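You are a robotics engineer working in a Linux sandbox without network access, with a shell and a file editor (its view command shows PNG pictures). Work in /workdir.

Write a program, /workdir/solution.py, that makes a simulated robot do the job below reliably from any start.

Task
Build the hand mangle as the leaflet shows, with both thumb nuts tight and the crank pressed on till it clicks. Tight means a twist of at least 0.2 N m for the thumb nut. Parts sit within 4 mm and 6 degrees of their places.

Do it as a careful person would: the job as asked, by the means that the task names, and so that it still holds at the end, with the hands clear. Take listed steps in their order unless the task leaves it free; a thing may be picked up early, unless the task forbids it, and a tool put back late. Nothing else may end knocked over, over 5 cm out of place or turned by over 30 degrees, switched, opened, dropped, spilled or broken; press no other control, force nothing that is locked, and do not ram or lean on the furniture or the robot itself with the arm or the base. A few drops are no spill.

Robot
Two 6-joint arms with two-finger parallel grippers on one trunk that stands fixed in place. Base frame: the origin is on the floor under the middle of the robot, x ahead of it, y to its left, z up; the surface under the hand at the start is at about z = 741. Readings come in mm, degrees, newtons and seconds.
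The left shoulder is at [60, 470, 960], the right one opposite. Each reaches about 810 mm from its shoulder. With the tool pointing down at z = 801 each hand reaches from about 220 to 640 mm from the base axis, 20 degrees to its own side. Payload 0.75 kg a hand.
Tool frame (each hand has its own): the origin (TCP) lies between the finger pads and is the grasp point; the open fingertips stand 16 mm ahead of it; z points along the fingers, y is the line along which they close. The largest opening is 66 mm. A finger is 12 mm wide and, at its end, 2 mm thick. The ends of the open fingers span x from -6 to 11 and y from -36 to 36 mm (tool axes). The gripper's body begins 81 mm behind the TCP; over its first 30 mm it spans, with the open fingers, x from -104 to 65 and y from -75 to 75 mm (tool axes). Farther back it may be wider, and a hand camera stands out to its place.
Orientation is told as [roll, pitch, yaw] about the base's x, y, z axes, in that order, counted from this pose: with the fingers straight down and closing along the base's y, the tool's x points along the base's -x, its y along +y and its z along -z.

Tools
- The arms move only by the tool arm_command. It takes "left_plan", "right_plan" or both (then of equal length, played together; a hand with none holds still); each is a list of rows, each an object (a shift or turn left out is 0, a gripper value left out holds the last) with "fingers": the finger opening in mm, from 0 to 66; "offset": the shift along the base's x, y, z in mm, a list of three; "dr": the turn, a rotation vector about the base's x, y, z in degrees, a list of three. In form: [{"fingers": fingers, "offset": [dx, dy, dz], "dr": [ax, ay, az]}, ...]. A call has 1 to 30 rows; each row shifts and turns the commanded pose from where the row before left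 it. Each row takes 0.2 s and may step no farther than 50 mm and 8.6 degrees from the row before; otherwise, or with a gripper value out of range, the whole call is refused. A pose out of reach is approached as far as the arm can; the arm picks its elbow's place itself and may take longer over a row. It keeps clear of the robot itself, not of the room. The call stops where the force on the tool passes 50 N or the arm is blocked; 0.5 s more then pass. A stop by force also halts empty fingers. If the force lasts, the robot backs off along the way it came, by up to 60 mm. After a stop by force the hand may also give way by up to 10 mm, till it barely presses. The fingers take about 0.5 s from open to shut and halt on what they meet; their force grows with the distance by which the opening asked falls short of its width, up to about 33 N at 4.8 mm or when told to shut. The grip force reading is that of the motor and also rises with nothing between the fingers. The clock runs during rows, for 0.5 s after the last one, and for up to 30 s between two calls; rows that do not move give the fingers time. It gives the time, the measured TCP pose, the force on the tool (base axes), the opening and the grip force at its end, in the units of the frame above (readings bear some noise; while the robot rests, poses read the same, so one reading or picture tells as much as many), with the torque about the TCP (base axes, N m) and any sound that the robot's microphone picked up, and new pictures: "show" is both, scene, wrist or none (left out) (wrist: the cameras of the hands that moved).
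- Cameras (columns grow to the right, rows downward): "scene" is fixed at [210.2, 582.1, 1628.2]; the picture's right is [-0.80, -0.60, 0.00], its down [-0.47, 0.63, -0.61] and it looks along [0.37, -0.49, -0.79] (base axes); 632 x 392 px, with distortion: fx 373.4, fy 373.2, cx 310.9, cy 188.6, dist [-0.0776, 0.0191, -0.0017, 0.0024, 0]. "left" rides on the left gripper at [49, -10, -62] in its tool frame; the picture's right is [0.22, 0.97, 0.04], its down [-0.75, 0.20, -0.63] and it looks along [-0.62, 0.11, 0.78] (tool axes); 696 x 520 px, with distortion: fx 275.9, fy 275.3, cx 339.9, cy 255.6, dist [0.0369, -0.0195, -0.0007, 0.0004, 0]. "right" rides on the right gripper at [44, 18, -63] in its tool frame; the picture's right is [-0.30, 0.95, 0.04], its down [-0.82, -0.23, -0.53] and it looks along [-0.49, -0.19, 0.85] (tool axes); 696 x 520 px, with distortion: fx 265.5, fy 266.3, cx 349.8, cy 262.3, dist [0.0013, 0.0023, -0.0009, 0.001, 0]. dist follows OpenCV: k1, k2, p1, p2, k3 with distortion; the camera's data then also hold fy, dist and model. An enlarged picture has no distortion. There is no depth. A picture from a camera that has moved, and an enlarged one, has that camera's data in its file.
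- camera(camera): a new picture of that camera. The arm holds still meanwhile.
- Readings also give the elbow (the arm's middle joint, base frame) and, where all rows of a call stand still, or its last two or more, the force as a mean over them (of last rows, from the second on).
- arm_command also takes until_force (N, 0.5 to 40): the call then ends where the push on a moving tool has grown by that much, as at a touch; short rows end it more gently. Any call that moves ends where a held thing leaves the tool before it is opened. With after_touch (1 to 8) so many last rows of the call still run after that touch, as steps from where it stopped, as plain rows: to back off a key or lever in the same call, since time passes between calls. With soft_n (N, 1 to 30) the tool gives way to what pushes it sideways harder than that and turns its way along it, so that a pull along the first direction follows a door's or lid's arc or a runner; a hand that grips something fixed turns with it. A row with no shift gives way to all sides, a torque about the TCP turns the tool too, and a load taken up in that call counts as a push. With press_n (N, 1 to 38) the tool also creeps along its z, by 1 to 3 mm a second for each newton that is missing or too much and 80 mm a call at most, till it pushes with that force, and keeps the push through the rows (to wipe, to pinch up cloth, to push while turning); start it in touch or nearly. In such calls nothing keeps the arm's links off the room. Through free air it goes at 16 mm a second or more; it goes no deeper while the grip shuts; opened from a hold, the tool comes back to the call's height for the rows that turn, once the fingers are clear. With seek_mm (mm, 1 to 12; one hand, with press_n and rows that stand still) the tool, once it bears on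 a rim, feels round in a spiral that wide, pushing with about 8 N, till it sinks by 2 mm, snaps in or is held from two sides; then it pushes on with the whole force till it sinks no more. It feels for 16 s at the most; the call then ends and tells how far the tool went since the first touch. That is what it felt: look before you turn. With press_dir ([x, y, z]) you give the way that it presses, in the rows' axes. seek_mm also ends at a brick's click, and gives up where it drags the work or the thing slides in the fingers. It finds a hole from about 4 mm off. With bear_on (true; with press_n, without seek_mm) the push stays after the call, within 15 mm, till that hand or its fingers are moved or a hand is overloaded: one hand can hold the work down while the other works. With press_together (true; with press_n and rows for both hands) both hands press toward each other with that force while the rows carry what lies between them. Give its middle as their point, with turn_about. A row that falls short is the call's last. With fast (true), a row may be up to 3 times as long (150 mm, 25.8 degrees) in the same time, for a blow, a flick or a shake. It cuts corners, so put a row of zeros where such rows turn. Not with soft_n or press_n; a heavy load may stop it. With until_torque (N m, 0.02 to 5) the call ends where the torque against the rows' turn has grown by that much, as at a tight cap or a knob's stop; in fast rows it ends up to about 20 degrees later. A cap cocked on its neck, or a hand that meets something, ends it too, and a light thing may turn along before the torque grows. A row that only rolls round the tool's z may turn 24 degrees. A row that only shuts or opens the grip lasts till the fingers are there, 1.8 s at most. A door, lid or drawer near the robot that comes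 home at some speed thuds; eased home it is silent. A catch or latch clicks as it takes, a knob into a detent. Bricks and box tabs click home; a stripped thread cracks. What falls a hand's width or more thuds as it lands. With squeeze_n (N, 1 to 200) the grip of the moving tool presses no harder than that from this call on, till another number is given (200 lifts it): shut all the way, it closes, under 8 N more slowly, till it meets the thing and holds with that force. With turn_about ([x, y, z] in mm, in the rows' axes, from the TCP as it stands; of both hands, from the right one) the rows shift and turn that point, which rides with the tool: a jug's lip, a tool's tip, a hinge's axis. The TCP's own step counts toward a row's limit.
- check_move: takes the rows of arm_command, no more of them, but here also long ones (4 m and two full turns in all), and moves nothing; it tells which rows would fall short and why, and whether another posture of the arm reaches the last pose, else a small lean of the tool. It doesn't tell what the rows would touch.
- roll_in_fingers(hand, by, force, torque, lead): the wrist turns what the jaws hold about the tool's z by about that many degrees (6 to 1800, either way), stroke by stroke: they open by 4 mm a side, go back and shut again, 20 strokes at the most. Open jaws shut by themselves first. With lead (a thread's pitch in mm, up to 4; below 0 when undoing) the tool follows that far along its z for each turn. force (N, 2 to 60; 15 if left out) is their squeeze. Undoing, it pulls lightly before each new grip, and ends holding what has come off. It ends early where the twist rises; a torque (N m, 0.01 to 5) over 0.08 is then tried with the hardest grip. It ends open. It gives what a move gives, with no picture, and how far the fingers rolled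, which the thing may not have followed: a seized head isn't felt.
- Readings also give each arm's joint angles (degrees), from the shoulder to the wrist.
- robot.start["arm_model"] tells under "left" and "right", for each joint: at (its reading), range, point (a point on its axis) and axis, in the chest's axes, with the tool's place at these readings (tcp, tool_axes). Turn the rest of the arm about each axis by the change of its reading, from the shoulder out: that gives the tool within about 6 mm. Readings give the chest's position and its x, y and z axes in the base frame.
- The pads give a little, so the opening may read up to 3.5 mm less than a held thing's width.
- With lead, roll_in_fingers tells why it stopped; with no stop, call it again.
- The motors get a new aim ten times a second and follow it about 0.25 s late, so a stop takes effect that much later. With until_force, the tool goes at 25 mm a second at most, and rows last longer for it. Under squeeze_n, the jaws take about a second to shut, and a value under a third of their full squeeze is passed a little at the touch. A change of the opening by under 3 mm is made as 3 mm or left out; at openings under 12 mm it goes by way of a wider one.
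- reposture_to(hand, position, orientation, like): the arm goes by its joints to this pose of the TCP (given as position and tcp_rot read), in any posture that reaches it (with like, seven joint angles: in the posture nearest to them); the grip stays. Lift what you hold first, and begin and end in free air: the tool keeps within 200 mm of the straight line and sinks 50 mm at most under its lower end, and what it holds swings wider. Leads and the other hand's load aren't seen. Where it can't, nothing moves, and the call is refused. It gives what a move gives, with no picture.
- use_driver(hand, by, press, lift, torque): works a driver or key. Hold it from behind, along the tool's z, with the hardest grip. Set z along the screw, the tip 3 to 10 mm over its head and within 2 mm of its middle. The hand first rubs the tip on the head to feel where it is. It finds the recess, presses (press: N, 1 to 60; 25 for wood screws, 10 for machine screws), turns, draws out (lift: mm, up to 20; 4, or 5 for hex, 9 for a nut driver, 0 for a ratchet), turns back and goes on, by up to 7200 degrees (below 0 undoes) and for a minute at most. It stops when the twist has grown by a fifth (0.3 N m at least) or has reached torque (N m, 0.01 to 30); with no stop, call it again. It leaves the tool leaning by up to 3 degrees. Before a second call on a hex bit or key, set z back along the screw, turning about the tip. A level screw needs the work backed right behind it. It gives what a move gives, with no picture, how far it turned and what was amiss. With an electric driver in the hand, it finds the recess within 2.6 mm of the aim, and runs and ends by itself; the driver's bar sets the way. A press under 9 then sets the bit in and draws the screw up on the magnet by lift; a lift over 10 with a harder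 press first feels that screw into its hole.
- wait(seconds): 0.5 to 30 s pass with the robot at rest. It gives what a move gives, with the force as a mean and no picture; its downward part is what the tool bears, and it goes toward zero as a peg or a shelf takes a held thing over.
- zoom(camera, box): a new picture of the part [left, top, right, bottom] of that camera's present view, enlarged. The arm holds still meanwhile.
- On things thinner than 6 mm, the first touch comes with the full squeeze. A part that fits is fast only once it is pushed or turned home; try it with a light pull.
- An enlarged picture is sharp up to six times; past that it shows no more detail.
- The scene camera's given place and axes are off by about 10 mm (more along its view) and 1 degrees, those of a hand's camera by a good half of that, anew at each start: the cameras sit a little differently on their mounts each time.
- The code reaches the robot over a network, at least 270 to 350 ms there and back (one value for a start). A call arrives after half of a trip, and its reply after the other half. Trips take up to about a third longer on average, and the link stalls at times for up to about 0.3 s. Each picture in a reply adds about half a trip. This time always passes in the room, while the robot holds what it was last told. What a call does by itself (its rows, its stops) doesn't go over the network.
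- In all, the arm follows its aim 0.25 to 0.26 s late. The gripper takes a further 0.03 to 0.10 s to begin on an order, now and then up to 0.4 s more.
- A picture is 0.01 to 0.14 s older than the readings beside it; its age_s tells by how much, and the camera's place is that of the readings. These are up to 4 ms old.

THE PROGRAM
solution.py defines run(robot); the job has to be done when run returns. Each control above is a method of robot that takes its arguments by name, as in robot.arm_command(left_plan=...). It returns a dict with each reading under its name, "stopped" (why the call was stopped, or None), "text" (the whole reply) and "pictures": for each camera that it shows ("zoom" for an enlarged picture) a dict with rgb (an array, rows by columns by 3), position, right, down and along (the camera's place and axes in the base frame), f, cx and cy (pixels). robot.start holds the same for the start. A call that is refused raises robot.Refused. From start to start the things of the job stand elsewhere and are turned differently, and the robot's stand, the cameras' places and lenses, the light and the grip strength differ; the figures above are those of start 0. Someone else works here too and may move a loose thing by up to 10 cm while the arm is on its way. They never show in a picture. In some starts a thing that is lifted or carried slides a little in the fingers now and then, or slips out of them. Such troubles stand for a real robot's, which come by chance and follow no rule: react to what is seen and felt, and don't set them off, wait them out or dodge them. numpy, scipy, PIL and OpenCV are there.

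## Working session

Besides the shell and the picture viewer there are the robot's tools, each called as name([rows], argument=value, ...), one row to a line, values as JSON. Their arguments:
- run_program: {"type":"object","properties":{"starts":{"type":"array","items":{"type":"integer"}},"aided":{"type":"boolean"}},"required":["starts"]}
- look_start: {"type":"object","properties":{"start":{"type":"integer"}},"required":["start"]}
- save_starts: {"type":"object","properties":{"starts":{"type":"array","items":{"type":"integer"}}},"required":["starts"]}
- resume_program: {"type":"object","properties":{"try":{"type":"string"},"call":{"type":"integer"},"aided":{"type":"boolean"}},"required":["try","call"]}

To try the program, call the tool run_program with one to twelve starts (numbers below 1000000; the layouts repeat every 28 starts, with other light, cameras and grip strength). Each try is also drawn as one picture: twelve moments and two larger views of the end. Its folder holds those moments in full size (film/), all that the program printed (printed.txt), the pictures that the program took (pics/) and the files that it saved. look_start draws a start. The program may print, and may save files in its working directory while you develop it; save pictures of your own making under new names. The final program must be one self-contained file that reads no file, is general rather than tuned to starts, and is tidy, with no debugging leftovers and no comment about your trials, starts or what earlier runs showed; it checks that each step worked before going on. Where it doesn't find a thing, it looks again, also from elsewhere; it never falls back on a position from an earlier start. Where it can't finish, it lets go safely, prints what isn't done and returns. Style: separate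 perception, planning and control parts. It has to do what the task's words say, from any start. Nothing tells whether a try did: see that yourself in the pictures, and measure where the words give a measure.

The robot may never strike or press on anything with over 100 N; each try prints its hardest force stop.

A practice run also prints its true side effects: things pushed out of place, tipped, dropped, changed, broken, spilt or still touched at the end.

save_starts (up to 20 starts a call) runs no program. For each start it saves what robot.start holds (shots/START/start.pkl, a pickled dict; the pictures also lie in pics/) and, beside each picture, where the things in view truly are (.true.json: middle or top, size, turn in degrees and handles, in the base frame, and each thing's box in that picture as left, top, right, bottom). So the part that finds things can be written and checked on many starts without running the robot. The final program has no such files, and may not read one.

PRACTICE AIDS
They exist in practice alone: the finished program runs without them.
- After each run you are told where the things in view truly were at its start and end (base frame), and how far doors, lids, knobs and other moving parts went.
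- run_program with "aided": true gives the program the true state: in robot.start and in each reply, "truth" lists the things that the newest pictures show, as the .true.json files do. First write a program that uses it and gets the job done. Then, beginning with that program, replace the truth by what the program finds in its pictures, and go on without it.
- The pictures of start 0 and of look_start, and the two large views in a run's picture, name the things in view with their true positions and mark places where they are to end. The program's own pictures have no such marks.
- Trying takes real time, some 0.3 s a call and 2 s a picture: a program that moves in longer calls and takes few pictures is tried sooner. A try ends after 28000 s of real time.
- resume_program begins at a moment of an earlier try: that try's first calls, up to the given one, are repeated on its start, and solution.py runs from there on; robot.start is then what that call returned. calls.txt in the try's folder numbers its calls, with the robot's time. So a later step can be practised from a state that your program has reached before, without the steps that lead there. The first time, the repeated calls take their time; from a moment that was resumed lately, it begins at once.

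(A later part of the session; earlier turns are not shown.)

```bash
cd /workdir; cat src/h1_skills.py src/i_job.py
```

```text
# =============================================================================
# Control: taking and putting parts
# =============================================================================

PRESS = 4.0


def reach_for(arm, thing, carry):
    """Brings the open fingers round a thing, looking at it on the way; returns False if it lies otherwise than planned for."""
    hand, planned = arm.hand, carry.tool(thing.pose)
    arm.fingers(carry.source.opening(carry.pinch))
    arm.travel(planned @ shift(z=-STANDOFF))
    arm.scene.unsettle(thing, 0.15)
    for back in (30, 0):
        arm.look(thing)
        change = twist_between(planned, carry.tool(thing.pose), planned[:3, 3])
        if norm(change[:3]) > 8 or norm(change[3:]) > 6 * DEG:
            return False
        if back:
            arm.glide(carry.tool(thing.pose) @ shift(z=-back))
    tool = carry.tool(thing.pose)
    on_floor = Room(arm.scene).clearance(hand, tool[None], hand.bulk())[1][0] < 1.5
    arm.push(shift(z=-2.0 * on_floor) @ tool)
    if norm((hand.tool.pose - tool)[:3, 3]) > 5:
        arm.push(tool @ shift(z=-STANDOFF), pace=15)
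        raise Trouble(f'the fingers are held up on their way round the {thing.kind.name}')
    return True


def grip(arm, thing, carry):
    """Shuts the fingers, and makes sure that they stop at the thing's width."""
    arm.fingers(0)
    if not -5 < arm.hand.opening - carry.pinch.width < 2:
        width = arm.hand.opening
        let_go(arm, carry.source.opening(carry.pinch))
        arm.scene.unsettle(thing, 0.5)
        raise Trouble(f'the fingers close to {width:.0f} mm on the {thing.kind.name}')


def let_go(arm, opening):
    arm.fingers(opening)
    arm.servo.carry(0)
    arm.glide(arm.aim @ shift(z=-20), arm.aim @ shift(z=-STANDOFF + 15), pace=12)


def pick(arm, thing, carry):
    if not reach_for(arm, thing, carry):
        return
    grip(arm, thing, carry)
    arm.scene.grasp(arm.hand, thing, carry.grip, carry.pinch)
    arm.servo.carry(thing.kind.mass)
    way = carry.source.way
    arm.glide(shift(*way + HEADROOM * unit(way)) @ arm.hand.tool.pose, pace=9)
    arm.look(thing)


class Track:
    """The line along which a held part goes to its goal, as the newest estimate has it."""

    def __init__(self, scene, thing, carry):
        self.thing, self.seat = thing, carry.stop.seat
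        self.anchor = scene.the(BASE) if self.seat else scene.top
        self.goal = inverse(self.anchor.pose) @ carry.goal
        self.length = norm(carry.stop.way)
        self.up = unit(carry.stop.way @ self.anchor.pose[:3, :3])
        entry = thing.kind.shape.placed(shift(*carry.stop.way) @ carry.goal)
        self.mates, self.guides = np.zeros((0, 3)), []
        for other in scene.things:
            if self.seat and other.kind is (self.seat.guide or BASE) and not other.loose:
                near = np.min([solid.distance(other.skin) for solid in entry], 0) < 12
                self.mates = np.r_[self.mates, other.skin[near]]
                if other.seat and near.any():
                    self.guides.append((other, other.kind.shape.skin[near].mean(0)))

    def part(self, height):
        """The part's pose at a height over its goal; at the entry it follows the guides, which stand a little loose."""
        offsets = [apply(guide.local, point) - apply(guide.kind.alike(guide.seat.place, guide.local), point) for guide, point in self.guides]
        offset = np.mean(offsets, 0) * np.clip(height / self.length, 0, 1) if offsets else np.zeros(3)
        return self.anchor.pose @ shift(*offset + (height - offset @ self.up) * self.up) @ self.goal

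    def tool(self, height):
        return self.part(height) @ inverse(self.thing.local)

    def height(self):
        return (apply(inverse(self.anchor.pose), self.thing.middle) - apply(self.goal, self.thing.kind.shape.middle)) @ self.up

    def miss(self):
        """How far the part is beside the line, at its farthest point."""
        return norm(apply(self.thing.pose - self.part(self.height()), self.thing.kind.shape.vertices), axis=1).max()

    def wiggle(self, height, radius):
        """Tool poses that stir and rock the part about the line."""
        part = self.part(height)
        up = self.anchor.pose[:3, :3] @ self.up
        u, v = across(up)
        rock = min(radius / self.thing.kind.shape.radius, 5 * DEG)
        twists = [np.r_[radius * (np.cos(angle) * u + np.sin(angle) * v), rock * np.sin(2 * angle) * up] for angle in np.arange(9) * np.pi / 4]
        return [moved(self.tool(height), twist, part[:3, 3]) for twist in [*twists, np.zeros(6)]]


def line_up(arm, track):
    """Brings a held part just over its entry."""
    thing, base = track.thing, arm.scene.the(BASE)
    over = track.length + HEADROOM
    if not track.seat:
        arm.travel(track.tool(over))
        return arm.look(thing)
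    arm.scene.unsettle(base, 0.05)
    arm.travel(plan_vantage(arm.scene, arm.shot, track.tool(over), track.mates))
    arm.look(thing, base)
    arm.travel(track.tool(over))
    for number in range(4):
        arm.look(thing, base)
        if number and track.miss() < 0.6 + thing.kind.shape.radius / 100:
            break
        arm.glide(track.tool(track.length + 5), pace=7)


def lower(arm, track):
    """Lowers a held part in short steps, stirring it where it is held up; returns whether it has come to its goal."""
    top, stalls = track.height(), 0
    while stalls < 4:
        before = track.height()
        aim = max(before - (3 + 1.5 * stalls if stalls else min(11 + 0.4 * (top - before), 30) if track.seat else before + PRESS), -PRESS)
        arm.push(*track.wiggle(aim, 1.5 * stalls) if stalls else [track.tool(aim)])
        if aim == -PRESS and track.height() < 2.5:
            return True
        stalls = stalls + 1 if before - track.height() < 0.55 * (before - aim) else 0
        if stalls:
            arm.look(track.thing)
    return False


def put(arm, thing, carry):
    scene, seat = arm.scene, carry.stop.seat
    track = Track(scene, thing, carry)
    line_up(arm, track)
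    if not lower(arm, track):
        height = track.height()
        arm.push(track.tool(track.length + HEADROOM), pace=10)
        raise (Trouble if seat else Lost)(f'the {thing.kind.name} is held up {height:.0f} mm short of its place')
    arm.relax()
    scene.release(arm.hand, thing.kind.alike(track.anchor.pose @ seat.place, thing.pose) if seat else track.part(0), seat)
    let_go(arm, carry.stop.opening(carry.pinch))
    arm.look(thing)


def slide_base(arms, scene, goal):
    """Slides the base over the table with both hands."""
    base = scene.the(BASE)
    carries = plan_base_grips(scene, goal)
    if not all(reach_for(arm, base, carry) for arm, carry in zip(arms, carries)):
        raise Trouble('the base has been moved')
    for arm, carry in zip(arms, carries):
        grip(arm, base, carry)
    holds = [inverse(base.pose) @ arm.hand.tool.pose for arm in arms]
    aim = base.pose
    for _ in range(5):
        lag = twist_between(base.pose, goal, base.pose[:3, 3])
        if norm(lag[:3]) < 5 and abs(lag[5]) < 3 * DEG:
            break
        aim = moved(aim, lag, aim[:3, 3])
        if norm((aim - goal)[:3, 3]) > 50:
            break
        push_together(arms, [aim @ hold for hold in holds])
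        left, right = (arm.hand.tool.pose[:3, 3] for arm in arms)
        was_left, was_right = ((base.pose @ hold)[:3, 3] for hold in holds)
        change = np.r_[(left + right - was_left - was_right)[:2] / 2, 0, 0, 0, np.cross(unit(was_right - was_left), unit(right - left))[2]]
        base.local = inverse(scene.top.pose) @ moved(base.pose, change, (was_left + was_right) / 2)
    scene.unsettle(base, 0.5)
    push_together(arms, [arm.hand.tool.pose for arm in arms])
    for arm, carry in zip(arms, carries):
        let_go(arm, carry.stop.opening(carry.pinch))
        arm.look(base)


def push_together(arms, tools):
    """Moves both hands to their poses in one call."""
    count = min(int(max(norm((tool - arm.aim)[:3, 3]) for arm, tool in zip(arms, tools)) / 7) + 2, Arm.ROWS)
    plans = {arm.hand.name + '_plan': arm.servo.rows(arm.line([blend(arm.aim, tool, (step + 1) / count) for step in range(count)], 45))
             for arm, tool in zip(arms, tools)}
    reply = arms[0].robot.arm_command(**plans)
    for arm in arms:
        arm.take_in(reply)
# =============================================================================
# The job
# =============================================================================

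VIEWS = {'right': [(290, -490, 1070, -140, 5, 130), (450, -560, 1100, -180, 0, 90), (350, -100, 1070, -30, 35, 170),
                   (390, -140, 1060, -10, 30, -20), (440, 0, 1040, 100, 40, 150), (560, -170, 1100, 60, 30, 140),
                   (520, -230, 1040, 110, 50, -160), (400, -270, 1050, 60, 50, -170), (340, -340, 1080, -80, 10, -170)],
         'left': [(500, 480, 1060, 110, 5, -150), (500, 140, 1040, 30, 40, 140), (380, 120, 1030, 60, 25, 170),
                  (350, 0, 1030, -30, 40, 0), (390, 130, 1050, -100, 45, -120), (480, 190, 1080, -90, 50, 170),
                  (290, 430, 1100, -80, 50, -110)]}


class Job:
    def __init__(self, robot):
        self.scene = Scene(robot.start)
        self.arms = {hand: Arm(robot, self.scene, hand) for hand in self.scene.hands.values()}
        self.steps = leaflet_steps()

    def arm_for(self, hand):
        """This hand's arm, with the other one out of its way."""
        for arm in self.arms.values():
            if arm.hand is not hand:
                arm.park()
        return self.arms[hand]

    def tour(self, hand):
        """Pictures of the whole table from a hand's camera."""
        arm, pictures = self.arm_for(hand), []
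        arm.park()
        arm.fingers(WIDEST)
        for view in VIEWS[hand.name]:
            arm.travel(leaning(*view))
            pictures.append(arm.robot.camera(camera=hand.name)['pictures'][hand.name])
        arm.park()
        return pictures

    def survey(self):
        """Finds the base, the parts and the table; later on, finds again what has moved."""
        scene, first, shots = self.scene, not self.scene.things, []
        for hand in reversed(self.arms):
            if not hand.held:
                pictures = self.tour(hand)
                if first:
                    hand.align_camera(pictures)
                shots += [Shot(hand, data) for data in pictures]
        (scene.calibrate if first else scene.recheck)(shots)
        scene.take_stock(shots, STOCK)
        if first:
            scene.settle(shots)
            scene.find_table(shots)
        for hand, arm in self.arms.items():
            hand.follow(arm.reading)

    def carry(self, thing, plan):
        """Takes a part and puts it down again, as the first carry of a plan says."""
        for _ in range(5):
            carries, _ = plan()
            if not carries:
                break
            if thing.holder:
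                return put(self.arm_for(thing.holder), thing, carries[0])
            pick(self.arm_for(carries[0].hand), thing, carries[0])
        raise Trouble(f'no hand can bring the {thing.kind.name} to its place')

    def pairs(self):
        """The empty seats in their order, each with the part that is to go there, or None."""
        pairs = []
        for step in self.steps:
            seats = [seat for seat in step if not any(thing.seat is seat for thing in self.scene.things)]
            parts = [thing for thing in self.scene.things if thing.kind is step[0].kind and thing.loose]
            pairs += zip(seats, sorted(parts, key=lambda thing: (not thing.holder, -thing.middle[1])) + [None, None])
        return pairs

    def make_room(self):
        """Slides the base into good reach, after moving the parts that lie in its way or would be built in."""
        scene = self.scene
        base = scene.the(BASE)
        goal, blocking = plan_base_shift(scene)
        pairs = [pair for pair in self.pairs() if pair[1]]
        for number, (seat, thing) in enumerate(pairs):
            built = BASE.shape.placed(goal) + [solid for other, _ in pairs[:number] for solid in other.kind.shape.placed(goal @ other.place)]
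            room = Room(scene, base, *(other for _, other in pairs[:number + 1]), extra=built)
            if thing in blocking or min(Grips(scene, thing).costs(stop, room).min() + stop.toll for stop in origins(thing)[:2]) > 4:
                bare = Room(scene, *(other for other in scene.things if other.kind not in FIXTURES), extra=built)
                self.attempt(lambda: self.carry(thing, lambda: plan_carries(scene, thing, seat_stops(goal, seat), built + [base_lane(base.pose, goal)], bare)), 2)
        if not np.allclose(goal, base.pose, atol=5):
            self.attempt(lambda: slide_base(list(self.arms.values()), scene, goal), 2)

    def attempt(self, action, tries):
        for _ in range(tries):
            try:
                action()
                return True
            except Trouble as trouble:
                print(trouble)
                self.recover(trouble)
        return False

    def recover(self, trouble):
        if isinstance(trouble, Lost):
            self.survey()

    def fill(self, seat):
        for _ in range(6):
            thing = dict(self.pairs()).get(seat)
            if thing is None:
                raise Lost(f"the {seat.kind.name} isn't to be seen")
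            self.carry(thing, lambda: plan_carries(self.scene, thing, seat_stops(self.scene.the(BASE).pose, seat)))
            if thing.seat:
                return
```

```bash
cd /workdir; cat src/e2_hand.py src/e3_scene.py
```

```text
# =============================================================================
# Perception: the scene as the robot knows it
# =============================================================================

def tool_reading(reply, name):
    return pose(reply[name + '_position'], Rotation.from_euler('xyz', reply[name + '_tcp_rot'], degrees=True).as_matrix() @ DOWNWARD)


def camera_reading(data):
    return pose(data['position'], Rotation.from_matrix(np.transpose([data['right'], data['down'], data['along']])).as_matrix())


class Hand:
    """Where a hand and its camera truly are, given the readings of its arm."""

    OFFSETS = np.array([1.0, 0.5, 0.5, 2.7, 2.0, 2.3]) * DEG
    WOBBLE = errors(0.8, 0.15)

    def __init__(self, name, start, estimate):
        self.name, self.estimate = name, estimate
        self.linkage = Linkage(np.add(start['arm_model'][name]['point'][1], start['chest position']))
        reading = tool_reading(start, name)
        self.mount = inverse(reading) @ camera_reading(start['pictures'][name])
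        self.joints = estimate.add(Joints(self.linkage, self.linkage.joints(reading)), self.OFFSETS)
        self.tool = estimate.add(Frame(self.joints, np.eye(4)), self.WOBBLE)
        self.camera = estimate.add(Frame(self.tool, self.mount), errors((4, 4, 7), 0.45))
        self.gripper = Gripper(self.mount)
        self.opening = start[name + '_gripper_width']
        self.held = self.grip = self.pinch = None
        self.paint = np.zeros(3)

    def follow(self, reading):
        """Takes in a new reading of the posture."""
        keep = np.exp(-norm(reading - self.joints.reading) / (40 * DEG))
        self.estimate.fade(self.tool, keep, self.WOBBLE)
        self.tool.local = blend(np.eye(4), self.tool.local, keep)
        self.joints.reading = reading

    def posture(self, tool):
        """The reading at which the tool truly has this pose."""
        return self.linkage.joints(tool @ inverse(self.tool.local)) - self.joints.offsets

    def tool_at(self, reading):
        return self.linkage.tool(reading + self.joints.offsets) @ self.tool.local

    @property
    def skew(self):
        """The angle between the pads and the faces that they hold."""
        return angle_between((self.held.local @ self.grip)[:3, 1], Y)

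    def bulk(self):
        """Balls that cover the hand and what it holds, in the tool's frame."""
        skin = apply(self.held.local, self.held.kind.shape.skin) if self.held else np.zeros((0, 3))
        return np.r_[self.gripper.balls(self.opening), np.pad(skin, ((0, 0), (0, 1)))]

    def screens(self):
        """The fingers in the camera's frame."""
        return [finger.placed(inverse(self.camera.local)) for finger in self.gripper.fingers(self.opening, 1.0)]

    def align_camera(self, pictures):
        """Finds how the camera sits from the fingers, which alone stay sharp in the mean of several pictures."""
        mean = dict(pictures[0], rgb=np.mean([data['rgb'] for data in pictures], 0, np.float32).astype(np.uint8))
        tool = self.tool.pose
        fit = fit_pose([Picture(mean, self.camera.pose)], self.gripper.outline(self.opening), tool, tool[:3, 3],
                       self.estimate.freedom(self.tool, self.camera, tool[:3, 3]))
        if fit.match < 0.6:
            raise Trouble(f"the {self.name} camera doesn't show its fingers")
        self.estimate.absorb(self.tool, self.camera, fit, errors(0.15, 0.25))
        self.gripper = Gripper(self.camera.local)


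class Shot(Picture):
    """A picture from a hand's camera."""

    def __init__(self, hand, data):
        self.hand = hand
        self.reading = hand.linkage.joints(camera_reading(data) @ inverse(hand.mount))
        super().__init__(data, None, hand.screens())
        self.fits = {}
        self.renew()

    def renew(self):
        self.camera = self.hand.tool_at(self.reading) @ self.hand.camera.local

    def sight(self, shape, T):
        """How well it would show a placed shape."""
        points = apply(T, corners(shape.vertices.min(0), shape.vertices.max(0)))
        return self.shows(points).mean() * self.focal[0] / norm(self.eye - points.mean(0))


class Thing(Frame):
    def __init__(self, kind, parent, T):
        super().__init__(parent, inverse(parent.pose) @ T)
        self.kind = kind
        self.seat = self.holder = None

    @property
    def loose(self):
        return self.kind not in FLAT and self.seat is None

    @property
    def middle(self):
        return apply(self.pose, self.kind.shape.middle)

    @property
    def solids(self):
        return self.kind.shape.placed(self.pose)

    @property
    def skin(self):
        return apply(self.pose, self.kind.shape.skin)

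    def leeway(self):
        """Columns of twists by which it may move all at once: in the fingers, in its seat or on the table."""
        middle, sway = self.middle, min(8.0, 500 / self.kind.shape.radius)
        if self.holder:
            tool = self.holder.tool.pose
            basis = freedom(middle, (4, 2, 4), (sway / 2, 9, sway / 2), apply(tool, (PAD_MIDDLE, 0, 10)), tool)
        elif self.seat:
            basis = freedom(middle, 2.5, np.array([0.4, 0.4, 0.8]) * sway)
        else:
            basis = freedom(middle, (8, 8, 1.5 * self.loose), np.array([0.3 * self.loose, 0.3 * self.loose, 1]) * sway)
        axle = self.pose[:3, :3] @ self.kind.axle
        basis[3:] -= np.outer(axle, axle @ basis[3:])
        return basis
class Scene:
    """The hands, the table and the things on it."""

    SEEN = 0.5
    FLOOR = errors(0.3, 0.1)
    LOW, HIGH = np.array([190, -720]), np.array([840, 640])

    def __init__(self, start):
        self.estimate = Estimate()
        self.hands = {name: Hand(name, start, self.estimate) for name in ('left', 'right')}
        self.top = self.estimate.add(Frame(None, shift(z=741)), errors((0, 0, 10), (0.1, 0.1, 0)))
        self.things = []

    @property
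    def level(self):
        return self.top.pose[2, 3]

    def the(self, kind):
        return next(thing for thing in self.things if thing.kind is kind)

    def add(self, kind, T, doubt):
        self.things.append(self.estimate.add(Thing(kind, self.top, T), doubt))
        return self.things[-1]

    def solids(self, *without):
        return [solid for thing in self.things if thing not in without for solid in thing.solids]

    def bodies(self, *without):
        """The solids that stand out from the table and the boards."""
        return [solid for thing in self.things if thing not in without for solid in thing.solids[thing.kind in FLOORS:]]

    def unsettle(self, thing, share):
        """Allows for a thing having moved by a share of its leeway."""
        self.estimate.loosen(thing, thing.middle, share * thing.leeway())

    def grasp(self, hand, thing, grip, pinch):
        """From now on the thing moves with the hand, whose fingers have centred it."""
        self.estimate.hand_over(thing, hand.tool)
        hand.held, hand.grip, hand.pinch, thing.holder, thing.seat = thing, grip, pinch, hand, None
        thing.local = shift(y=-apply(thing.local @ grip, (PAD_MIDDLE, 0, FINGERTIP - pinch.depth))[1]) @ thing.local
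        self.unsettle(thing, 0.3 + hand.skew / (12 * DEG))

    def release(self, hand, T, seat=None):
        """From now on the held thing rests near this pose, on the table or in a seat."""
        thing = hand.held
        self.estimate.hand_over(thing, self.the(BASE) if seat else self.top)
        hand.held, thing.holder, thing.seat = None, None, seat
        thing.local = inverse(thing.parent.pose) @ T
        self.unsettle(thing, 0.4)

    def refit(self, shot, thing, least=20, jumpy=False):
        """Corrects the estimate by what a picture shows of a thing: True if seen, False if missed, None if out of view.

        A jumpy thing is also looked for within its leeway.
        """
        shape, pivot, camera = thing.kind.shape, thing.middle, shot.hand.camera
        shot.hand.follow(shot.reading)
        shot.renew()
        screens = self._in_the_way(self.bodies(thing), [shot], pivot, shape.radius)
        basis = 1.3 * self.estimate.freedom(thing, camera, pivot)
        fit = fit_pose([shot], shape, thing.pose, pivot, basis, screens)
        if fit.count < least:
            return None
        if jumpy and fit.match < 0.8:
            wide = np.c_[basis, thing.leeway()]
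            other = fit_pose([shot], shape, thing.pose, pivot, np.linalg.cholesky(wide @ wide.T), screens, 4)
            if other.count > 0.7 * fit.count and other.match > max(fit.match, self.SEEN) + 0.08:
                self.unsettle(thing, 1)
                fit = other
        if fit.match > self.SEEN:
            shot.fits[thing] = fit.placed(inverse(shot.camera))
            self.estimate.absorb(thing, camera, fit, self.FLOOR)
            shot.renew()
        return bool(fit.match > self.SEEN)

    def observe(self, shot, *wanted):
        """Takes in a picture from the work; returns those of the wanted things that it should show but doesn't."""
        hand, base = shot.hand, self.the(BASE)
        if hand.held:
            self.unsettle(hand.held, 0.1)
        near = [thing for thing in self.things if thing.kind not in FLAT and norm(thing.skin - hand.tool.pose[:3, 3], axis=1).min() < 110]
        missed = []
        for thing in dict.fromkeys([base, *wanted, *near]):
            if self.refit(shot, thing, 60 if thing is base else 20, thing in wanted) is False:
                missed.append(thing)
        return [thing for thing in missed if thing in wanted]

    def recheck(self, shots):
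        """Looks for the base and the loose things anew, and forgets those that have gone."""
        def stays(thing):
            self.unsettle(thing, 0.2)
            views = sorted(shots, key=lambda shot: -shot.sight(thing.kind.shape, thing.pose))[:4]
            verdicts = [self.refit(shot, thing) for shot in views]
            return verdicts.count(True) >= verdicts.count(False)

        base = self.the(BASE)
        if not stays(base):
            field = EdgeField(shots, self.LOW, self.HIGH, self.level, 4)
            base.local = inverse(self.top.pose) @ field.scan(BASE.shape, np.eye(4), 2 * np.pi)[0][1]
            self.unsettle(base, 1)
            if not stays(base):
                raise Lost("the base isn't to be seen")
        gone = [thing for thing in self.things if thing.loose and not thing.holder and not stays(thing)]
        self.things = [thing for thing in self.things if thing not in gone]

    def settle(self, shots):
        """Works the estimate out anew from the fits in pictures of a scene that stood still."""
        for _ in range(2):
            self.estimate.restart()
            for shot in shots:
                shot.hand.follow(shot.reading)
                for thing, fit in shot.fits.items():
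                    shot.renew()
                    self.estimate.absorb(thing, shot.hand.camera, fit.placed(shot.camera), self.FLOOR)
        for shot in shots:
            shot.renew()

    def calibrate(self, shots):
        """Finds the base, and from its many views how far the arms' readings are off."""
        shape = BASE.shape
        ahead = upright(*(self.LOW + self.HIGH) / 2, self.level, np.pi / 2)
        for first in sorted(shots, key=lambda shot: -shot.sight(shape, ahead)):
            T = EdgeField([first], self.LOW, self.HIGH, self.level, 5).scan(shape, np.eye(4), 2 * np.pi)[0][1]
            fit = fit_pose([first], shape, T, T[:3, 3], freedom(T[:3, 3], 12, 3))
            if fit.match > 0.62:
                break
        else:
            raise Trouble("the base isn't to be seen")
        base = self.add(BASE, upright(*fit.pose[:2, 3], self.level, yaw_of(fit.pose)), errors((40, 40, 0), (0, 0, 8)))
        for shot in sorted(shots, key=lambda shot: (shot is not first, -shot.sight(shape, base.pose))):
            self.refit(shot, base, 60)
        self.settle(shots)
        for hand in self.hands.values():
            own = [shot for shot in shots if shot.hand is hand and shot.fits]
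            if len(own) < 4:
                raise Trouble(f'the {hand.name} camera shows the base too seldom')
            hand.paint = self._tint(own, apply(base.pose, shape.core))

    @staticmethod
    def _tint(shots, points, screens=()):
        tints = []
        for shot in shots:
            seen = shot.shows(points, screens)
            if seen.mean() > 0.4:
                tints.append(np.log(np.median(shot.sample(shot.rgb, shot.pixels(points[seen])), 0) + 8) - shot.hand.paint)
        return np.median(tints, 0) if tints else np.full(3, np.nan)

    def _off_colour(self, shots, kind, T, screens):
        """What to take off a fit's match for a colour that isn't the kind's."""
        red, green, blue = self._tint(shots, apply(T, kind.shape.core), screens)
        if kind.colour is None or np.isnan(green):
            return 0.0
        return 0.02 * max(0.0, norm((np.r_[green, red - green, blue - green] - kind.colour) / (0.3, 0.12, 0.16)) ** 2 - 4)

    @staticmethod
    def _in_the_way(solids, shots, centre, radius):
        """The solids that may hide something of a ball from these pictures."""
        centres = np.reshape([solid.ball[0] for solid in solids], (-1, 3))
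        radii = np.array([solid.ball[1] for solid in solids])
        near = np.zeros(len(solids), bool)
        for shot in shots:
            line = centre - shot.eye
            share = np.clip((centres - shot.eye) @ line / (line @ line), 0, 1)
            near |= norm(shot.eye + share[:, None] * line - centres, axis=1) < radii + radius
        return list(itertools.compress(solids, near))

    def _try_out(self, shots, kind, T, others, least):
        """The fit of a kind of thing near a pose, turned round as it fits best, and its merit."""
        shape, pivot = kind.shape, apply(T, kind.shape.middle)
        shots = sorted(shots, key=lambda shot: -shot.sight(shape, T))[:5]
        screens = self._in_the_way(others, shots, pivot, shape.radius)
        off_colour = self._off_colour(shots, kind, T, screens)
        if off_colour > 0.85 - least or any(solid.distance(apply(T, shape.core)).min() < -2 for solid in screens):
            return None, 0.0
        basis = freedom(pivot, (4, 4, 0), (0, 0, 2)) if kind in FLAT else freedom(pivot, (2, 2, 1.2), min(6, 200 / shape.radius))
        fits = [fit_pose(shots, shape, T, pivot, basis, screens, 1)]
        if fits[0].match - off_colour < least - 0.12:
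            return None, 0.0
        fits += [fit_pose(shots, shape, fits[0].pose @ likeness, pivot, basis / 2, screens, 0) for likeness in kind.likenesses]
        merits = np.array([fit.match - off_colour - 0.2 * ((fit.pose @ inverse(T))[2, 2] < 0) for fit in fits])
        for number, fit in enumerate(fits if kind.mark else ()):
            mark = refine_pose(shots, kind.mark, fit.pose, fit.pose, pivot, basis / 9, screens + shape.placed(fit.pose), (3,))
            merits[number] += (mark.match - 0.3) * mark.count / (mark.count + 10)
        best = fits[merits.argmax()]
        return (best, merits.max()) if best.match - off_colour > least else (None, 0.0)

    def search(self, field, kind, hard, instead=None, near=None):
        """The best fit of a kind of thing where no known thing is, or None; instead names a thing that has gone.

        A hard search tries more places and all the ways in which it can lie, and is content with less.
        """
        boards = [thing for thing in self.things if thing.kind in BOARDS]
        shape, others = kind.shape, self.bodies(instead, *(boards if kind in (POST, WASHER) else ()))
        if kind in BOARDS:
            others = [board.solids[0] for board in boards]
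        heights = (0,) if kind in FLAT else (0, BOARD, PEG) if kind is WASHER else (0, BOARD)
        least = 0.15 if kind in FIXTURES else 0.47 if hard or shape.radius > 60 else 0.62
        best, most = None, 0.0
        for number, down in enumerate(kind.downs[:None if hard else 1]):
            tries = 16 if hard and not number else 4
            for score, T in field.scan(shape, kind.rest(down), kind.span(down), heights, tries, others, near):
                score -= 0.1 * bool(number)
                if score + 0.8 + 0.4 * bool(kind.mark) > most:
                    fit, merit = self._try_out(field.pictures, kind, T, others, least)
                    if fit and score + merit > most:
                        best, most = fit, score + merit
        return best

    def take_stock(self, shots, kinds):
        """Adds what the pictures show of these kinds beyond the known things; returns those that are still missing."""
        missing = list((Counter(kinds) - Counter(thing.kind for thing in self.things)).elements())
        for hard in (False, False, True):
            if not missing:
                break
            fine = EdgeField(shots, self.LOW, self.HIGH, self.level, known=self.bodies())
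            coarse = fine.regridded((100, -800), (1000, 800), 4)
            for kind in list(missing):
                fit = self.search(coarse if kind.shape.radius > 120 else fine, kind, hard)
                if fit:
                    missing.remove(kind)
                    fixed = kind in FIXTURES
                    doubt = errors((8, 8, 0), (0, 0, 2)) if fixed else errors(2, min(4, 100 / kind.shape.radius))
                    thing = self.add(kind, fit.pose, doubt)
                    for shot in sorted(shots, key=lambda shot: -shot.sight(kind.shape, fit.pose))[:0 if fixed else 5]:
                        self.refit(shot, thing)
        return missing

    def find_table(self, shots):
        field = EdgeField(shots, (100, -850), (1000, 850), self.level, 5, self.solids())
        near = np.mean([self.the(kind).middle for kind in BOARDS], 0) + 130 * X
        T = field.scan(TABLE.shape, shift(y=-350), 2 * np.pi, near=(near, 110))[0][1]
        self.add(TABLE, T, errors())
```

```bash
cd /workdir; cat src/f1_plan.py src/f2_plan.py src/f3_route.py
```

```text
# =============================================================================
# Planning: clearance and grips
# =============================================================================

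STANDOFF = 75.0
HEADROOM = 18.0


class Room:
    """What hands and carried parts have to keep clear of."""

    FAR = 25.0

    def __init__(self, scene, *without, extra=()):
        self.level = scene.level
        self.boards = [thing.solids[0] for thing in scene.things if thing.kind in BOARDS]
        self.bodies = [*STAND, *scene.bodies(*without), *extra]

    @classmethod
    def gaps(cls, centres, radii, solids):
        """For each set of balls, its least gap to the solids."""
        sets, count = centres.shape[:2]
        centres, radii = centres.reshape(-1, 3), np.tile(radii, sets)
        order = np.argsort(centres[:, 2] - radii)
        centres, radii = centres[order], radii[order]
        lows, highs = (centres - radii[:, None] - cls.FAR).T.copy(), (centres + radii[:, None] + cls.FAR).T.copy()
        gaps = np.full(sets, cls.FAR)
        for solid in solids:
            low, high = solid.box
            n = np.searchsorted(lows[2], high[2])
            near = np.flatnonzero((lows[0, :n] < high[0]) & (highs[0, :n] > low[0]) & (lows[1, :n] < high[1]) & (highs[1, :n] > low[1]))
            if len(near):
                np.minimum.at(gaps, order[near] // count, solid.distance(centres[near]) - radii[near])
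        return gaps

    def clearance(self, hand, tools, balls):
        """For each tool pose, how far the balls on it and the forearm keep from the bodies, and from the floors."""
        centres = (tools[:, :3, :3] @ balls[:, :3].T + tools[:, :3, 3:]).transpose(0, 2, 1)
        joints = hand.linkage.chain(hand.linkage.joints(tools))[1]
        forearm = joints[:, 3:4] + np.array([[0.15], [0.3], [0.5]]) * (joints[:, 2:3] - joints[:, 3:4])
        centres, radii = np.concatenate([centres, forearm], 1), np.r_[balls[:, 3], 34, 34, 34]
        floors = np.minimum((centres[..., 2] - radii).min(1) - self.level, self.gaps(centres, radii, self.boards))
        return self.gaps(centres, radii, self.bodies), floors


def shortfall(value, wanted, least):
    """A cost that is 0 at the wanted value, 1 at the least one and infinite below that."""
    return np.where(value < least, np.inf, (np.maximum(wanted - value, 0) / (wanted - least)) ** 2)


def lean_of(directions):
    return np.arccos(np.clip(-directions[..., 2], -1, 1))


@lru_cache(maxsize=None)
def family_costs(gripper, kind):
    """What each family of grips costs by itself; infinite where the part is in the hand's way."""
    pinches, grips = kind.grips
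    balls = np.array([gripper.balls(pinch.width + 8) for pinch in pinches])
    centres = balls[..., :3] @ grips[:, 0, :3, :3].transpose(0, 2, 1) + grips[:, :1, :3, 3]
    clear = Room.gaps(centres, balls[0, :, 3], kind.shape.solids) > 2
    return np.where(clear, [pinch.cost for pinch in pinches], np.inf)


@dataclass(eq=False)
class Stop:
    """A pose at which a part is taken or left, and the shift that takes it clear of there.

    play is how much wider than the part the fingers open; skew turns and tilts them against it.
    """
    pose: np.ndarray
    way: np.ndarray
    toll: float = 0.0
    seat: Seat = None
    play: float = 14.0
    skew: tuple = (0.0, 0.0)

    def opening(self, pinch):
        return float(np.clip(pinch.width + self.play, 13, WIDEST))

    def tools(self, grips):
        tools = self.pose @ grips
        if any(self.skew):
            tips = tools[:, :3] @ (PAD_MIDDLE, 0, FINGERTIP - 4, 1)
            tilts = Rotation.from_rotvec(self.skew[1] * unit(np.cross(Z, tools[:, :3, 1]))).as_matrix()
            tools[:, :3, 3] -= tips
            tools[:, :3] = spins(2, self.skew[0]) @ tilts @ tools[:, :3]
            tools[:, :3, 3] += tips
        return tools


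class Grips:
    """The grips on a part by family and symmetry; if it is held, the last family is the present grip, which is judged mildly."""

    def __init__(self, scene, thing):
        self.kind, self.hands = thing.kind, list(scene.hands.values())
        self.pinches, self.poses = thing.kind.grips
        self.own = np.array([family_costs(hand.gripper, thing.kind) / 2 for hand in self.hands])
        self.holders = np.array([hand.held is thing for hand in self.hands])
        self.grace = np.r_[np.zeros(len(self.pinches)), 1]
        for hand in itertools.compress(self.hands, self.holders):
            self.pinches = [*self.pinches, hand.pinch]
            self.poses = np.r_[self.poses, [np.array(thing.kind.symmetries) @ inverse(thing.local)]]
            self.own = np.c_[self.own, np.where(self.holders, 0.0, np.inf)]

    def present(self):
        costs = np.full((*self.own.shape, self.poses.shape[1]), np.inf)
        costs[self.holders, -1, 0] = 0
        return np.concatenate(costs)

    def costs(self, stop, room=None):
        """What the grips cost at a stop, with a row for each hand and family; without a room only reach counts."""
        return np.concatenate([self._costs(hand, own, stop, room) for hand, own in zip(self.hands, self.own)])

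    def _costs(self, hand, own, stop, room):
        costs = np.repeat(own[:, None], self.poses.shape[1], 1)
        downward = self.poses[..., :3, :3].transpose(0, 1, 3, 2) @ -stop.pose[2, :3]
        costs[(downward[..., 2] < -0.05) | (np.abs(downward[..., 1]) > (1.1 if stop.seat else 0.5))] = np.inf
        if norm(stop.pose[:3, 3] - hand.linkage.shoulder) > 830 + self.kind.shape.radius:
            costs[:] = np.inf
        lifts = [shift(*(share * stop.way + HEADROOM * unit(stop.way))) for share in (1, 0.6, 0.2)]

        def reach(tools, families):
            slack = Linkage.slack(hand.posture(tools))
            good = slack > 0.2
            if good.any():
                others = np.array([lifts[0] @ tools[good], tools[good] @ shift(z=-STANDOFF)])
                slack[good] = np.minimum(slack[good], Linkage.slack(hand.posture(others)).min(0))
            slack += 0.4 * self.grace[families]
            view = lean_of(tools[:, :3, :3] @ unit(-hand.gripper.lens))
            return 3 * shortfall(slack, 1.7, 0.7) + (lean_of(tools[:, :3, 2]) / (55 * DEG)) ** 2 + (view / (60 * DEG)) ** 4

        def crowding(tools, families):
            gaps, openings = np.zeros((2, len(tools))), np.array([stop.opening(self.pinches[family]) for family in families])
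            for opening in np.unique(openings):
                alike = tools[openings == opening]
                path = np.concatenate([alike @ shift(z=-back) for back in (0, 20, 45, STANDOFF)] + [lift @ alike for lift in lifts])
                gaps[:, openings == opening] = np.reshape(room.clearance(hand, path, hand.gripper.balls(opening)), (2, -1, len(alike))).min(1)
            bodies, floors = gaps + 2.5 * self.grace[families]
            return 4 * shortfall(bodies + 3 * bool(stop.seat), 12, 2) + 2 * shortfall(floors, 5, -1)

        for rule in (reach, crowding) if room else (reach,):
            left = np.isfinite(costs)
            if left.any():
                costs[left] += rule(stop.tools(self.poses[left]), np.nonzero(left)[0])
        return costs
# =============================================================================
# Planning: carrying parts, by way of the table where one grip won't do
# =============================================================================

class FloorMap:
    """For each cell of the table, the height of the floor and how far it runs on level and free."""

    CELL = 3.0
    LOW, SIZE = np.array([150, -750]), (500, 230)

    def __init__(self, scene, bodies):
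        self.height = np.zeros(self.SIZE, np.float32)
        for solid in (scene.the(kind).solids[0] for kind in FLOORS):
            self._paint(solid, solid.box[1][2])
        for solid in bodies:
            self._paint(solid, 0)
        self.free = sum(self.CELL * cv2.distanceTransform(np.uint8(self.height == height), cv2.DIST_L2, 5)
                        for height in np.unique(self.height)[1:])

    def _paint(self, solid, height):
        cells = np.rint((solid.vertices[:, :2] - self.LOW) / self.CELL).astype(np.int32)
        cv2.fillConvexPoly(self.height, cv2.convexHull(cells), float(height))

    def cells(self, points):
        cells = np.clip(np.rint((points[..., :2] - self.LOW) / self.CELL).astype(int), 0, np.array(self.SIZE[::-1]) - 1)
        return cells[..., 1], cells[..., 0]


def footprint(points):
    """Points that cover the shadow of a set of points."""
    hull = points[ConvexHull(points[:, :2]).vertices] * (1, 1, 0)
    rim = np.concatenate([np.linspace(a, b, int(norm(b - a) / 12) + 1, endpoint=False) for a, b in zip(hull, np.roll(hull, 1, 0))])
    return np.concatenate([hull.mean(0) + share * (rim - hull.mean(0)) for share in (1, 0.6, 0.2)])


def free_stops(scene, thing, bodies):
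    """Poses in which a part can be put down: for each turn of it, the roomiest one in each patch of the table."""
    kind = thing.kind
    chocks = [scene.the(LEFT_BOARD).solids[0]] if kind.shape.radius < 60 else []
    floor = FloorMap(scene, [*bodies, *chocks])
    usual = any(angle_between(thing.pose[:3, :3] @ S[:3, :3] @ kind.downs[0], -Z) < 0.7 for S in kind.symmetries)
    patches = np.array(list(itertools.product(range(230, 680, 56), range(-616, 616, 56), [0])))
    places = patches[:, None] + np.array(list(itertools.product(range(0, 56, 14), range(0, 56, 14), [0])))
    stops = []
    for number, down in enumerate(kind.downs[1:] if kind is POST else kind.downs[:1 if usual else None]):
        for yaw in np.arange(0, kind.span(down) - 0.01, (15 if kind.shape.radius > 60 else 30) * DEG):
            rest = turn(Z, yaw) @ kind.rest(down)
            free = floor.free[floor.cells(places[:, :, None] + footprint(apply(rest, kind.shape.vertices)))].min(2)
            for patch, gaps in zip(places, free):
                if gaps.max() >= 12:
                    place = patch[gaps.argmax()]
                    toll = 5 + 2 * shortfall(gaps.max(), 30, 12) + 3 * bool(number)
                    stops.append(Stop(shift(*place[:2], floor.height[floor.cells(place)]) @ rest, 12 * Z, toll))
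    return stops


@dataclass
class Carry:
    """One pick and put: grip is the tool's pose on the part, goal the part's pose as it is left."""
    hand: Hand
    pinch: Pinch
    grip: np.ndarray
    source: Stop
    stop: Stop
    goal: np.ndarray

    def tool(self, T):
        """The tool's pose for taking the part where it has this pose."""
        return T @ inverse(self.source.pose) @ self.source.tools(self.grip[None])[0]


def origins(thing):
    """The ways to take a part from where it lies: squarely, with little play, or askew."""
    way = (30 if thing.kind is POST else 15) * Z
    skews = [skew for skew in itertools.product((0, -20, 20, -38, 38), (0, -12, 12, -22, 22)) if any(skew)]
    return [Stop(thing.pose, way), Stop(thing.pose, way, 2, play=7),
            *(Stop(thing.pose, way, 5 + (yaw / 20) ** 2 + (tilt / 12) ** 2, None, 18 + 0.4 * abs(yaw), (yaw * DEG, tilt * DEG))
              for yaw, tilt in skews)]


def plan_carries(scene, thing, goals, future=(), goal_room=None, direct=False):
    """The cheapest carries that bring a part to one of the goals, and their cost.

    The search is a shortest path over stops; a stop's clearance is only worked out once a path leads through it.
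    Given solids that will be there in future, the part is first put down clear of them.
    """
    grips, room, later = Grips(scene, thing), Room(scene, thing), Room(scene, thing, extra=future)
    starts = origins(thing)[:1 if thing.holder else None]
    stops, first, last = [*starts, *goals], len(starts), len(starts) + len(goals)
    exact = {0: grips.present()} if thing.holder else {}
    detour = bool(future) or bool(thing.holder and thing.holder.skew > 7 * DEG)
    costs = []

    def cheapest(most):
        table, tolls = np.array(costs), np.array([stop.toll for stop in stops])
        reached = np.where(np.arange(len(stops)) < first, tolls, np.inf)
        paths, best = [[] for _ in stops], (np.inf, [])
        for length in range(most):
            sources = (reached[:, None] + table).argmin(0)
            totals = reached[sources] + table[sources, np.arange(table.shape[1])] + table
            reached = totals.min(1) + tolls
            paths = [paths[sources[way]] + [(sources[way], way, end)] for end, way in enumerate(totals.argmin(1))]
            end = first + reached[first:last].argmin()
            if length >= detour and reached[end] < best[0]:
                best = (reached[end], paths[end])
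            reached[:last] = np.inf
        return best

    def search(most):
        costs.extend(exact[n].min(1) if n in exact else grips.costs(stops[n]).min(1) + 0.4 for n in range(len(costs), len(stops)))
        while True:
            cost, path = cheapest(most)
            unchecked = {n for source, _, end in path for n in (source, end)} - set(exact)
            if not unchecked:
                return cost, path
            for n in unchecked:
                exact[n] = grips.costs(stops[n], room if n < first else (goal_room or room) if n < last else later)
                costs[n] = exact[n].min(1)

    cost, path = search(1)
    if not direct and cost > np.min(costs[:first]) + np.min(costs[first:]) + 6:
        stops += free_stops(scene, thing, later.bodies)
        if thing.kind is LONG_ROLLER and not thing.holder:
            stops.append(Stop(turn(Z, np.pi, thing.pose[:3, 3]) @ thing.pose, 15 * Z, 4))
        cost, path = search(4)
    carries = []
    for source, way, end in path:
        hand, family = divmod(way, len(grips.pinches))
        taken, left = (grips.poses[family, exact[n][way].argmin()] for n in (source, end))
        carries.append(Carry(grips.hands[hand], grips.pinches[family], taken, stops[source], stops[end], stops[end].pose @ left @ inverse(taken)))
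    return carries, cost


def seat_stops(base, seat):
    return [Stop(base @ seat.place @ entry, base[:3, :3] @ (seat.way - entry[:3, 3]), norm(rotation_vector(entry)), seat, 5)
            for entry in seat.entries]


def plan_base_shift(scene):
    """Where to slide the base so that the arms reach its top well, and the loose parts that lie in the way."""
    base = scene.the(BASE)
    loose = [thing for thing in scene.things if thing.loose]
    room = Room(scene, *(thing for thing in scene.things if thing.kind not in FIXTURES))
    floor, points = FloorMap(scene, room.bodies), footprint(BASE.shape.vertices)
    least = min(floor.free[floor.cells(apply(base.pose, points))].min(), 9)
    into_table = inverse(scene.the(TABLE).pose)

    def strain(T):
        wrists = apply(T, [(-POST_X, POST_Y, 430), (POST_X, POST_Y, 430)])
        excess = [max(0.0, norm(wrist - hand.linkage.shoulder) - 595) for wrist, hand in zip(wrists, scene.hands.values())]
        front = apply(into_table @ T, (0, -65, 0))[1]
        return (excess[0] / 20) ** 2 + (excess[1] / 30) ** 2 + (max(0.0, 125 - front) / 25) ** 2

    options = []
    for x, y, yaw in itertools.product(range(-160, 41, 10), range(-80, 81, 10), np.arange(-24, 25, 4) * DEG):
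        T = moved(base.pose, np.array([x, y, 0, 0, 0, yaw]), base.pose[:3, 3])
        if floor.free[floor.cells(apply(T, points))].min() >= least:
            options.append((strain(T) + 2 + np.hypot(x, y) / 100 + abs(yaw) * 3, T))
    best = (strain(base.pose), base.pose, [])
    for cost, T in sorted(options, key=lambda option: option[0]):
        if cost > best[0]:
            break
        way = np.concatenate([apply(blend(base.pose, T, share), points) for share in (0.25, 0.5, 0.75)])
        if floor.free[floor.cells(way)].min() >= least - FloorMap.CELL:
            lane = base_lane(base.pose, T)
            blocking = [thing for thing in loose if lane.distance(apply(thing.pose, thing.kind.shape.skin)).min() < 0]
            best = min(best, (cost + 0.6 * len(blocking), T, blocking), key=lambda option: option[0])
    return best[1:]


def base_lane(*poses):
    """The space that the base needs to slide between these poses."""
    return Solid(np.concatenate([apply(T, corners((-156, -78, -20), (156, 72, 60))) for T in poses]))


def plan_base_grips(scene, goal):
    """For each hand, a carry that holds the base by the pedestal on its side."""
    base = scene.the(BASE)
    grips, room = Grips(scene, base), Room(scene, base)
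    source, stop = Stop(base.pose, Z), Stop(goal, Z)
    sides = np.sign([pinch.point[0] for pinch in grips.pinches])
    carries = []
    for number, (hand, side) in enumerate(zip(grips.hands, (-1, 1))):
        costs = (grips.costs(source, room) + grips.costs(stop, Room(scene, base))).reshape(2, -1)[number]
        family = np.where(sides == side, costs, np.inf).argmin()
        if sides[family] != side or np.isinf(costs[family]):
            raise Trouble(f"the {hand.name} hand can't take hold of the base")
        carries.append(Carry(hand, grips.pinches[family], grips.poses[family, 0], source, stop, goal))
        room.bodies += [solid.placed(carries[-1].tool(base.pose)) for solid in hand.gripper.solids(WIDEST)]
    return carries
# =============================================================================
# Planning: routes through free air
# =============================================================================

def stride(linkage, postures):
    """The length of each step between postures, in mm, with turns counted at the rate that the arm allows."""
    tools = linkage.tool(np.asarray(postures))
    cosine = ((tools[1:, :3, :3] * tools[:-1, :3, :3]).sum((1, 2)) - 1) / 2
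    return np.maximum(norm(np.diff(tools[:, :3, 3], axis=0), axis=1), np.arccos(np.clip(cosine, -1, 1)) * 50 / (8.6 * DEG))


def joint_line(a, b, hump=0.0):
    """Postures from a to b, with the shoulder raised by the hump half way."""
    shares = np.linspace(0, 1, int((np.abs(b - a) @ (600, 500, 400, 250, 250, 200) + 600 * hump) / 35) + 2)[:, None]
    return a + shares * (b - a) - hump * np.sin(np.pi * shares) * np.eye(6)[1]


def plan_route(scene, hand, start, end):
    """Postures that lead from one to another well clear of things, one for each row of a command."""
    others = [solid.placed(other.tool.pose) for other in scene.hands.values() if other is not hand
              for solid in other.gripper.solids(other.opening)]
    unseen = [] if scene.things else [Solid(corners((200, -800, 0), (1000, 800, scene.level + 220)))]
    room, balls = Room(scene, hand.held, extra=others + unseen), hand.bulk()

    def gaps(postures):
        return np.minimum(*room.clearance(hand, hand.tool_at(postures), balls))

    least = min(5.0, gaps(np.array([start, end])).min() - 1.5)
    stiffest = min(0.2, Linkage.slack(np.array([start, end])).min() - 0.05)

    def cost(postures):
        if Linkage.slack(postures).min() < stiffest:
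            return np.inf
        risk = 1 + 40 * shortfall(gaps(postures), Room.FAR, least)
        return (stride(hand.linkage, postures) + 1e-6) @ np.maximum(risk[1:], risk[:-1])

    def exits(q):
        tool = hand.tool_at(q)
        inward = unit((hand.linkage.shoulder - tool[:3, 3]) * (1, 1, 0))
        ways = [q[None]] + [joint_line(q, q - angle * DEG * np.eye(6)[1]) for angle in (10, 20, 35)]
        for way, length in itertools.product((Z, -tool[:3, 2], unit(Z + inward), inward), (50, 120, 200)):
            ways.append(hand.posture(np.array([shift(*way * step) @ tool for step in np.linspace(0, length, length // 20 + 1)])))
        return [(price, way) for price, way in zip(map(cost, ways), ways) if np.isfinite(price)]

    options = []
    for (out_cost, out), (in_cost, into), hump in itertools.product(exits(start), exits(end), np.array([0, 12, 25, 40]) * DEG):
        between = joint_line(out[-1], into[-1], hump)
        options.append((out_cost + in_cost + stride(hand.linkage, between).sum(), out_cost + in_cost, out, between, into))
    best, route = np.inf, None
    for bound, ends, out, between, into in sorted(options, key=lambda option: option[0]):
        if bound > best - 100:
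            break
        total = ends + cost(between)
        if total < best:
            best, route = total, np.r_[out, between, into[::-1]]
    if route is None:
        raise Trouble(f'the {hand.name} arm finds no free route')
    pace = np.clip(2 * gaps(route), 16, 45)
    ticks = np.r_[0, np.cumsum(stride(hand.linkage, route) / np.minimum(pace[1:], pace[:-1]))]
    rows = np.linspace(0, ticks[-1], int(ticks[-1]) + 2)[1:]
    return np.transpose([np.interp(rows, ticks, angles) for angles in route.T])


def plan_vantage(scene, shot, tool, points):
    """A pose near this one from which the camera sees the points past the held part, as this picture shows that."""
    hand = shot.hand
    steps = np.array([(far * np.cos(angle), far * np.sin(angle), up)
                      for far, angle, up in itertools.product((25, 45, 70), np.arange(12) * np.pi / 6, (0, 30))])
    tools = np.array([shift(*step) @ tool for step in steps])
    then = hand.tool_at(shot.reading)
    held = hand.held.kind.shape.placed(then @ hand.held.local)
    seen = [shot.shows(apply(then @ inverse(T), points), held).mean() for T in tools]
    gaps = np.minimum(*Room(scene, hand.held).clearance(hand, tools, hand.bulk()))
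    costs = norm(steps, axis=1) / 300 - seen + shortfall(gaps, 15, 7) + shortfall(Linkage.slack(hand.posture(tools)), 1, 0.3)
    return tools[costs.argmin()] if np.isfinite(costs.min()) else tool
```

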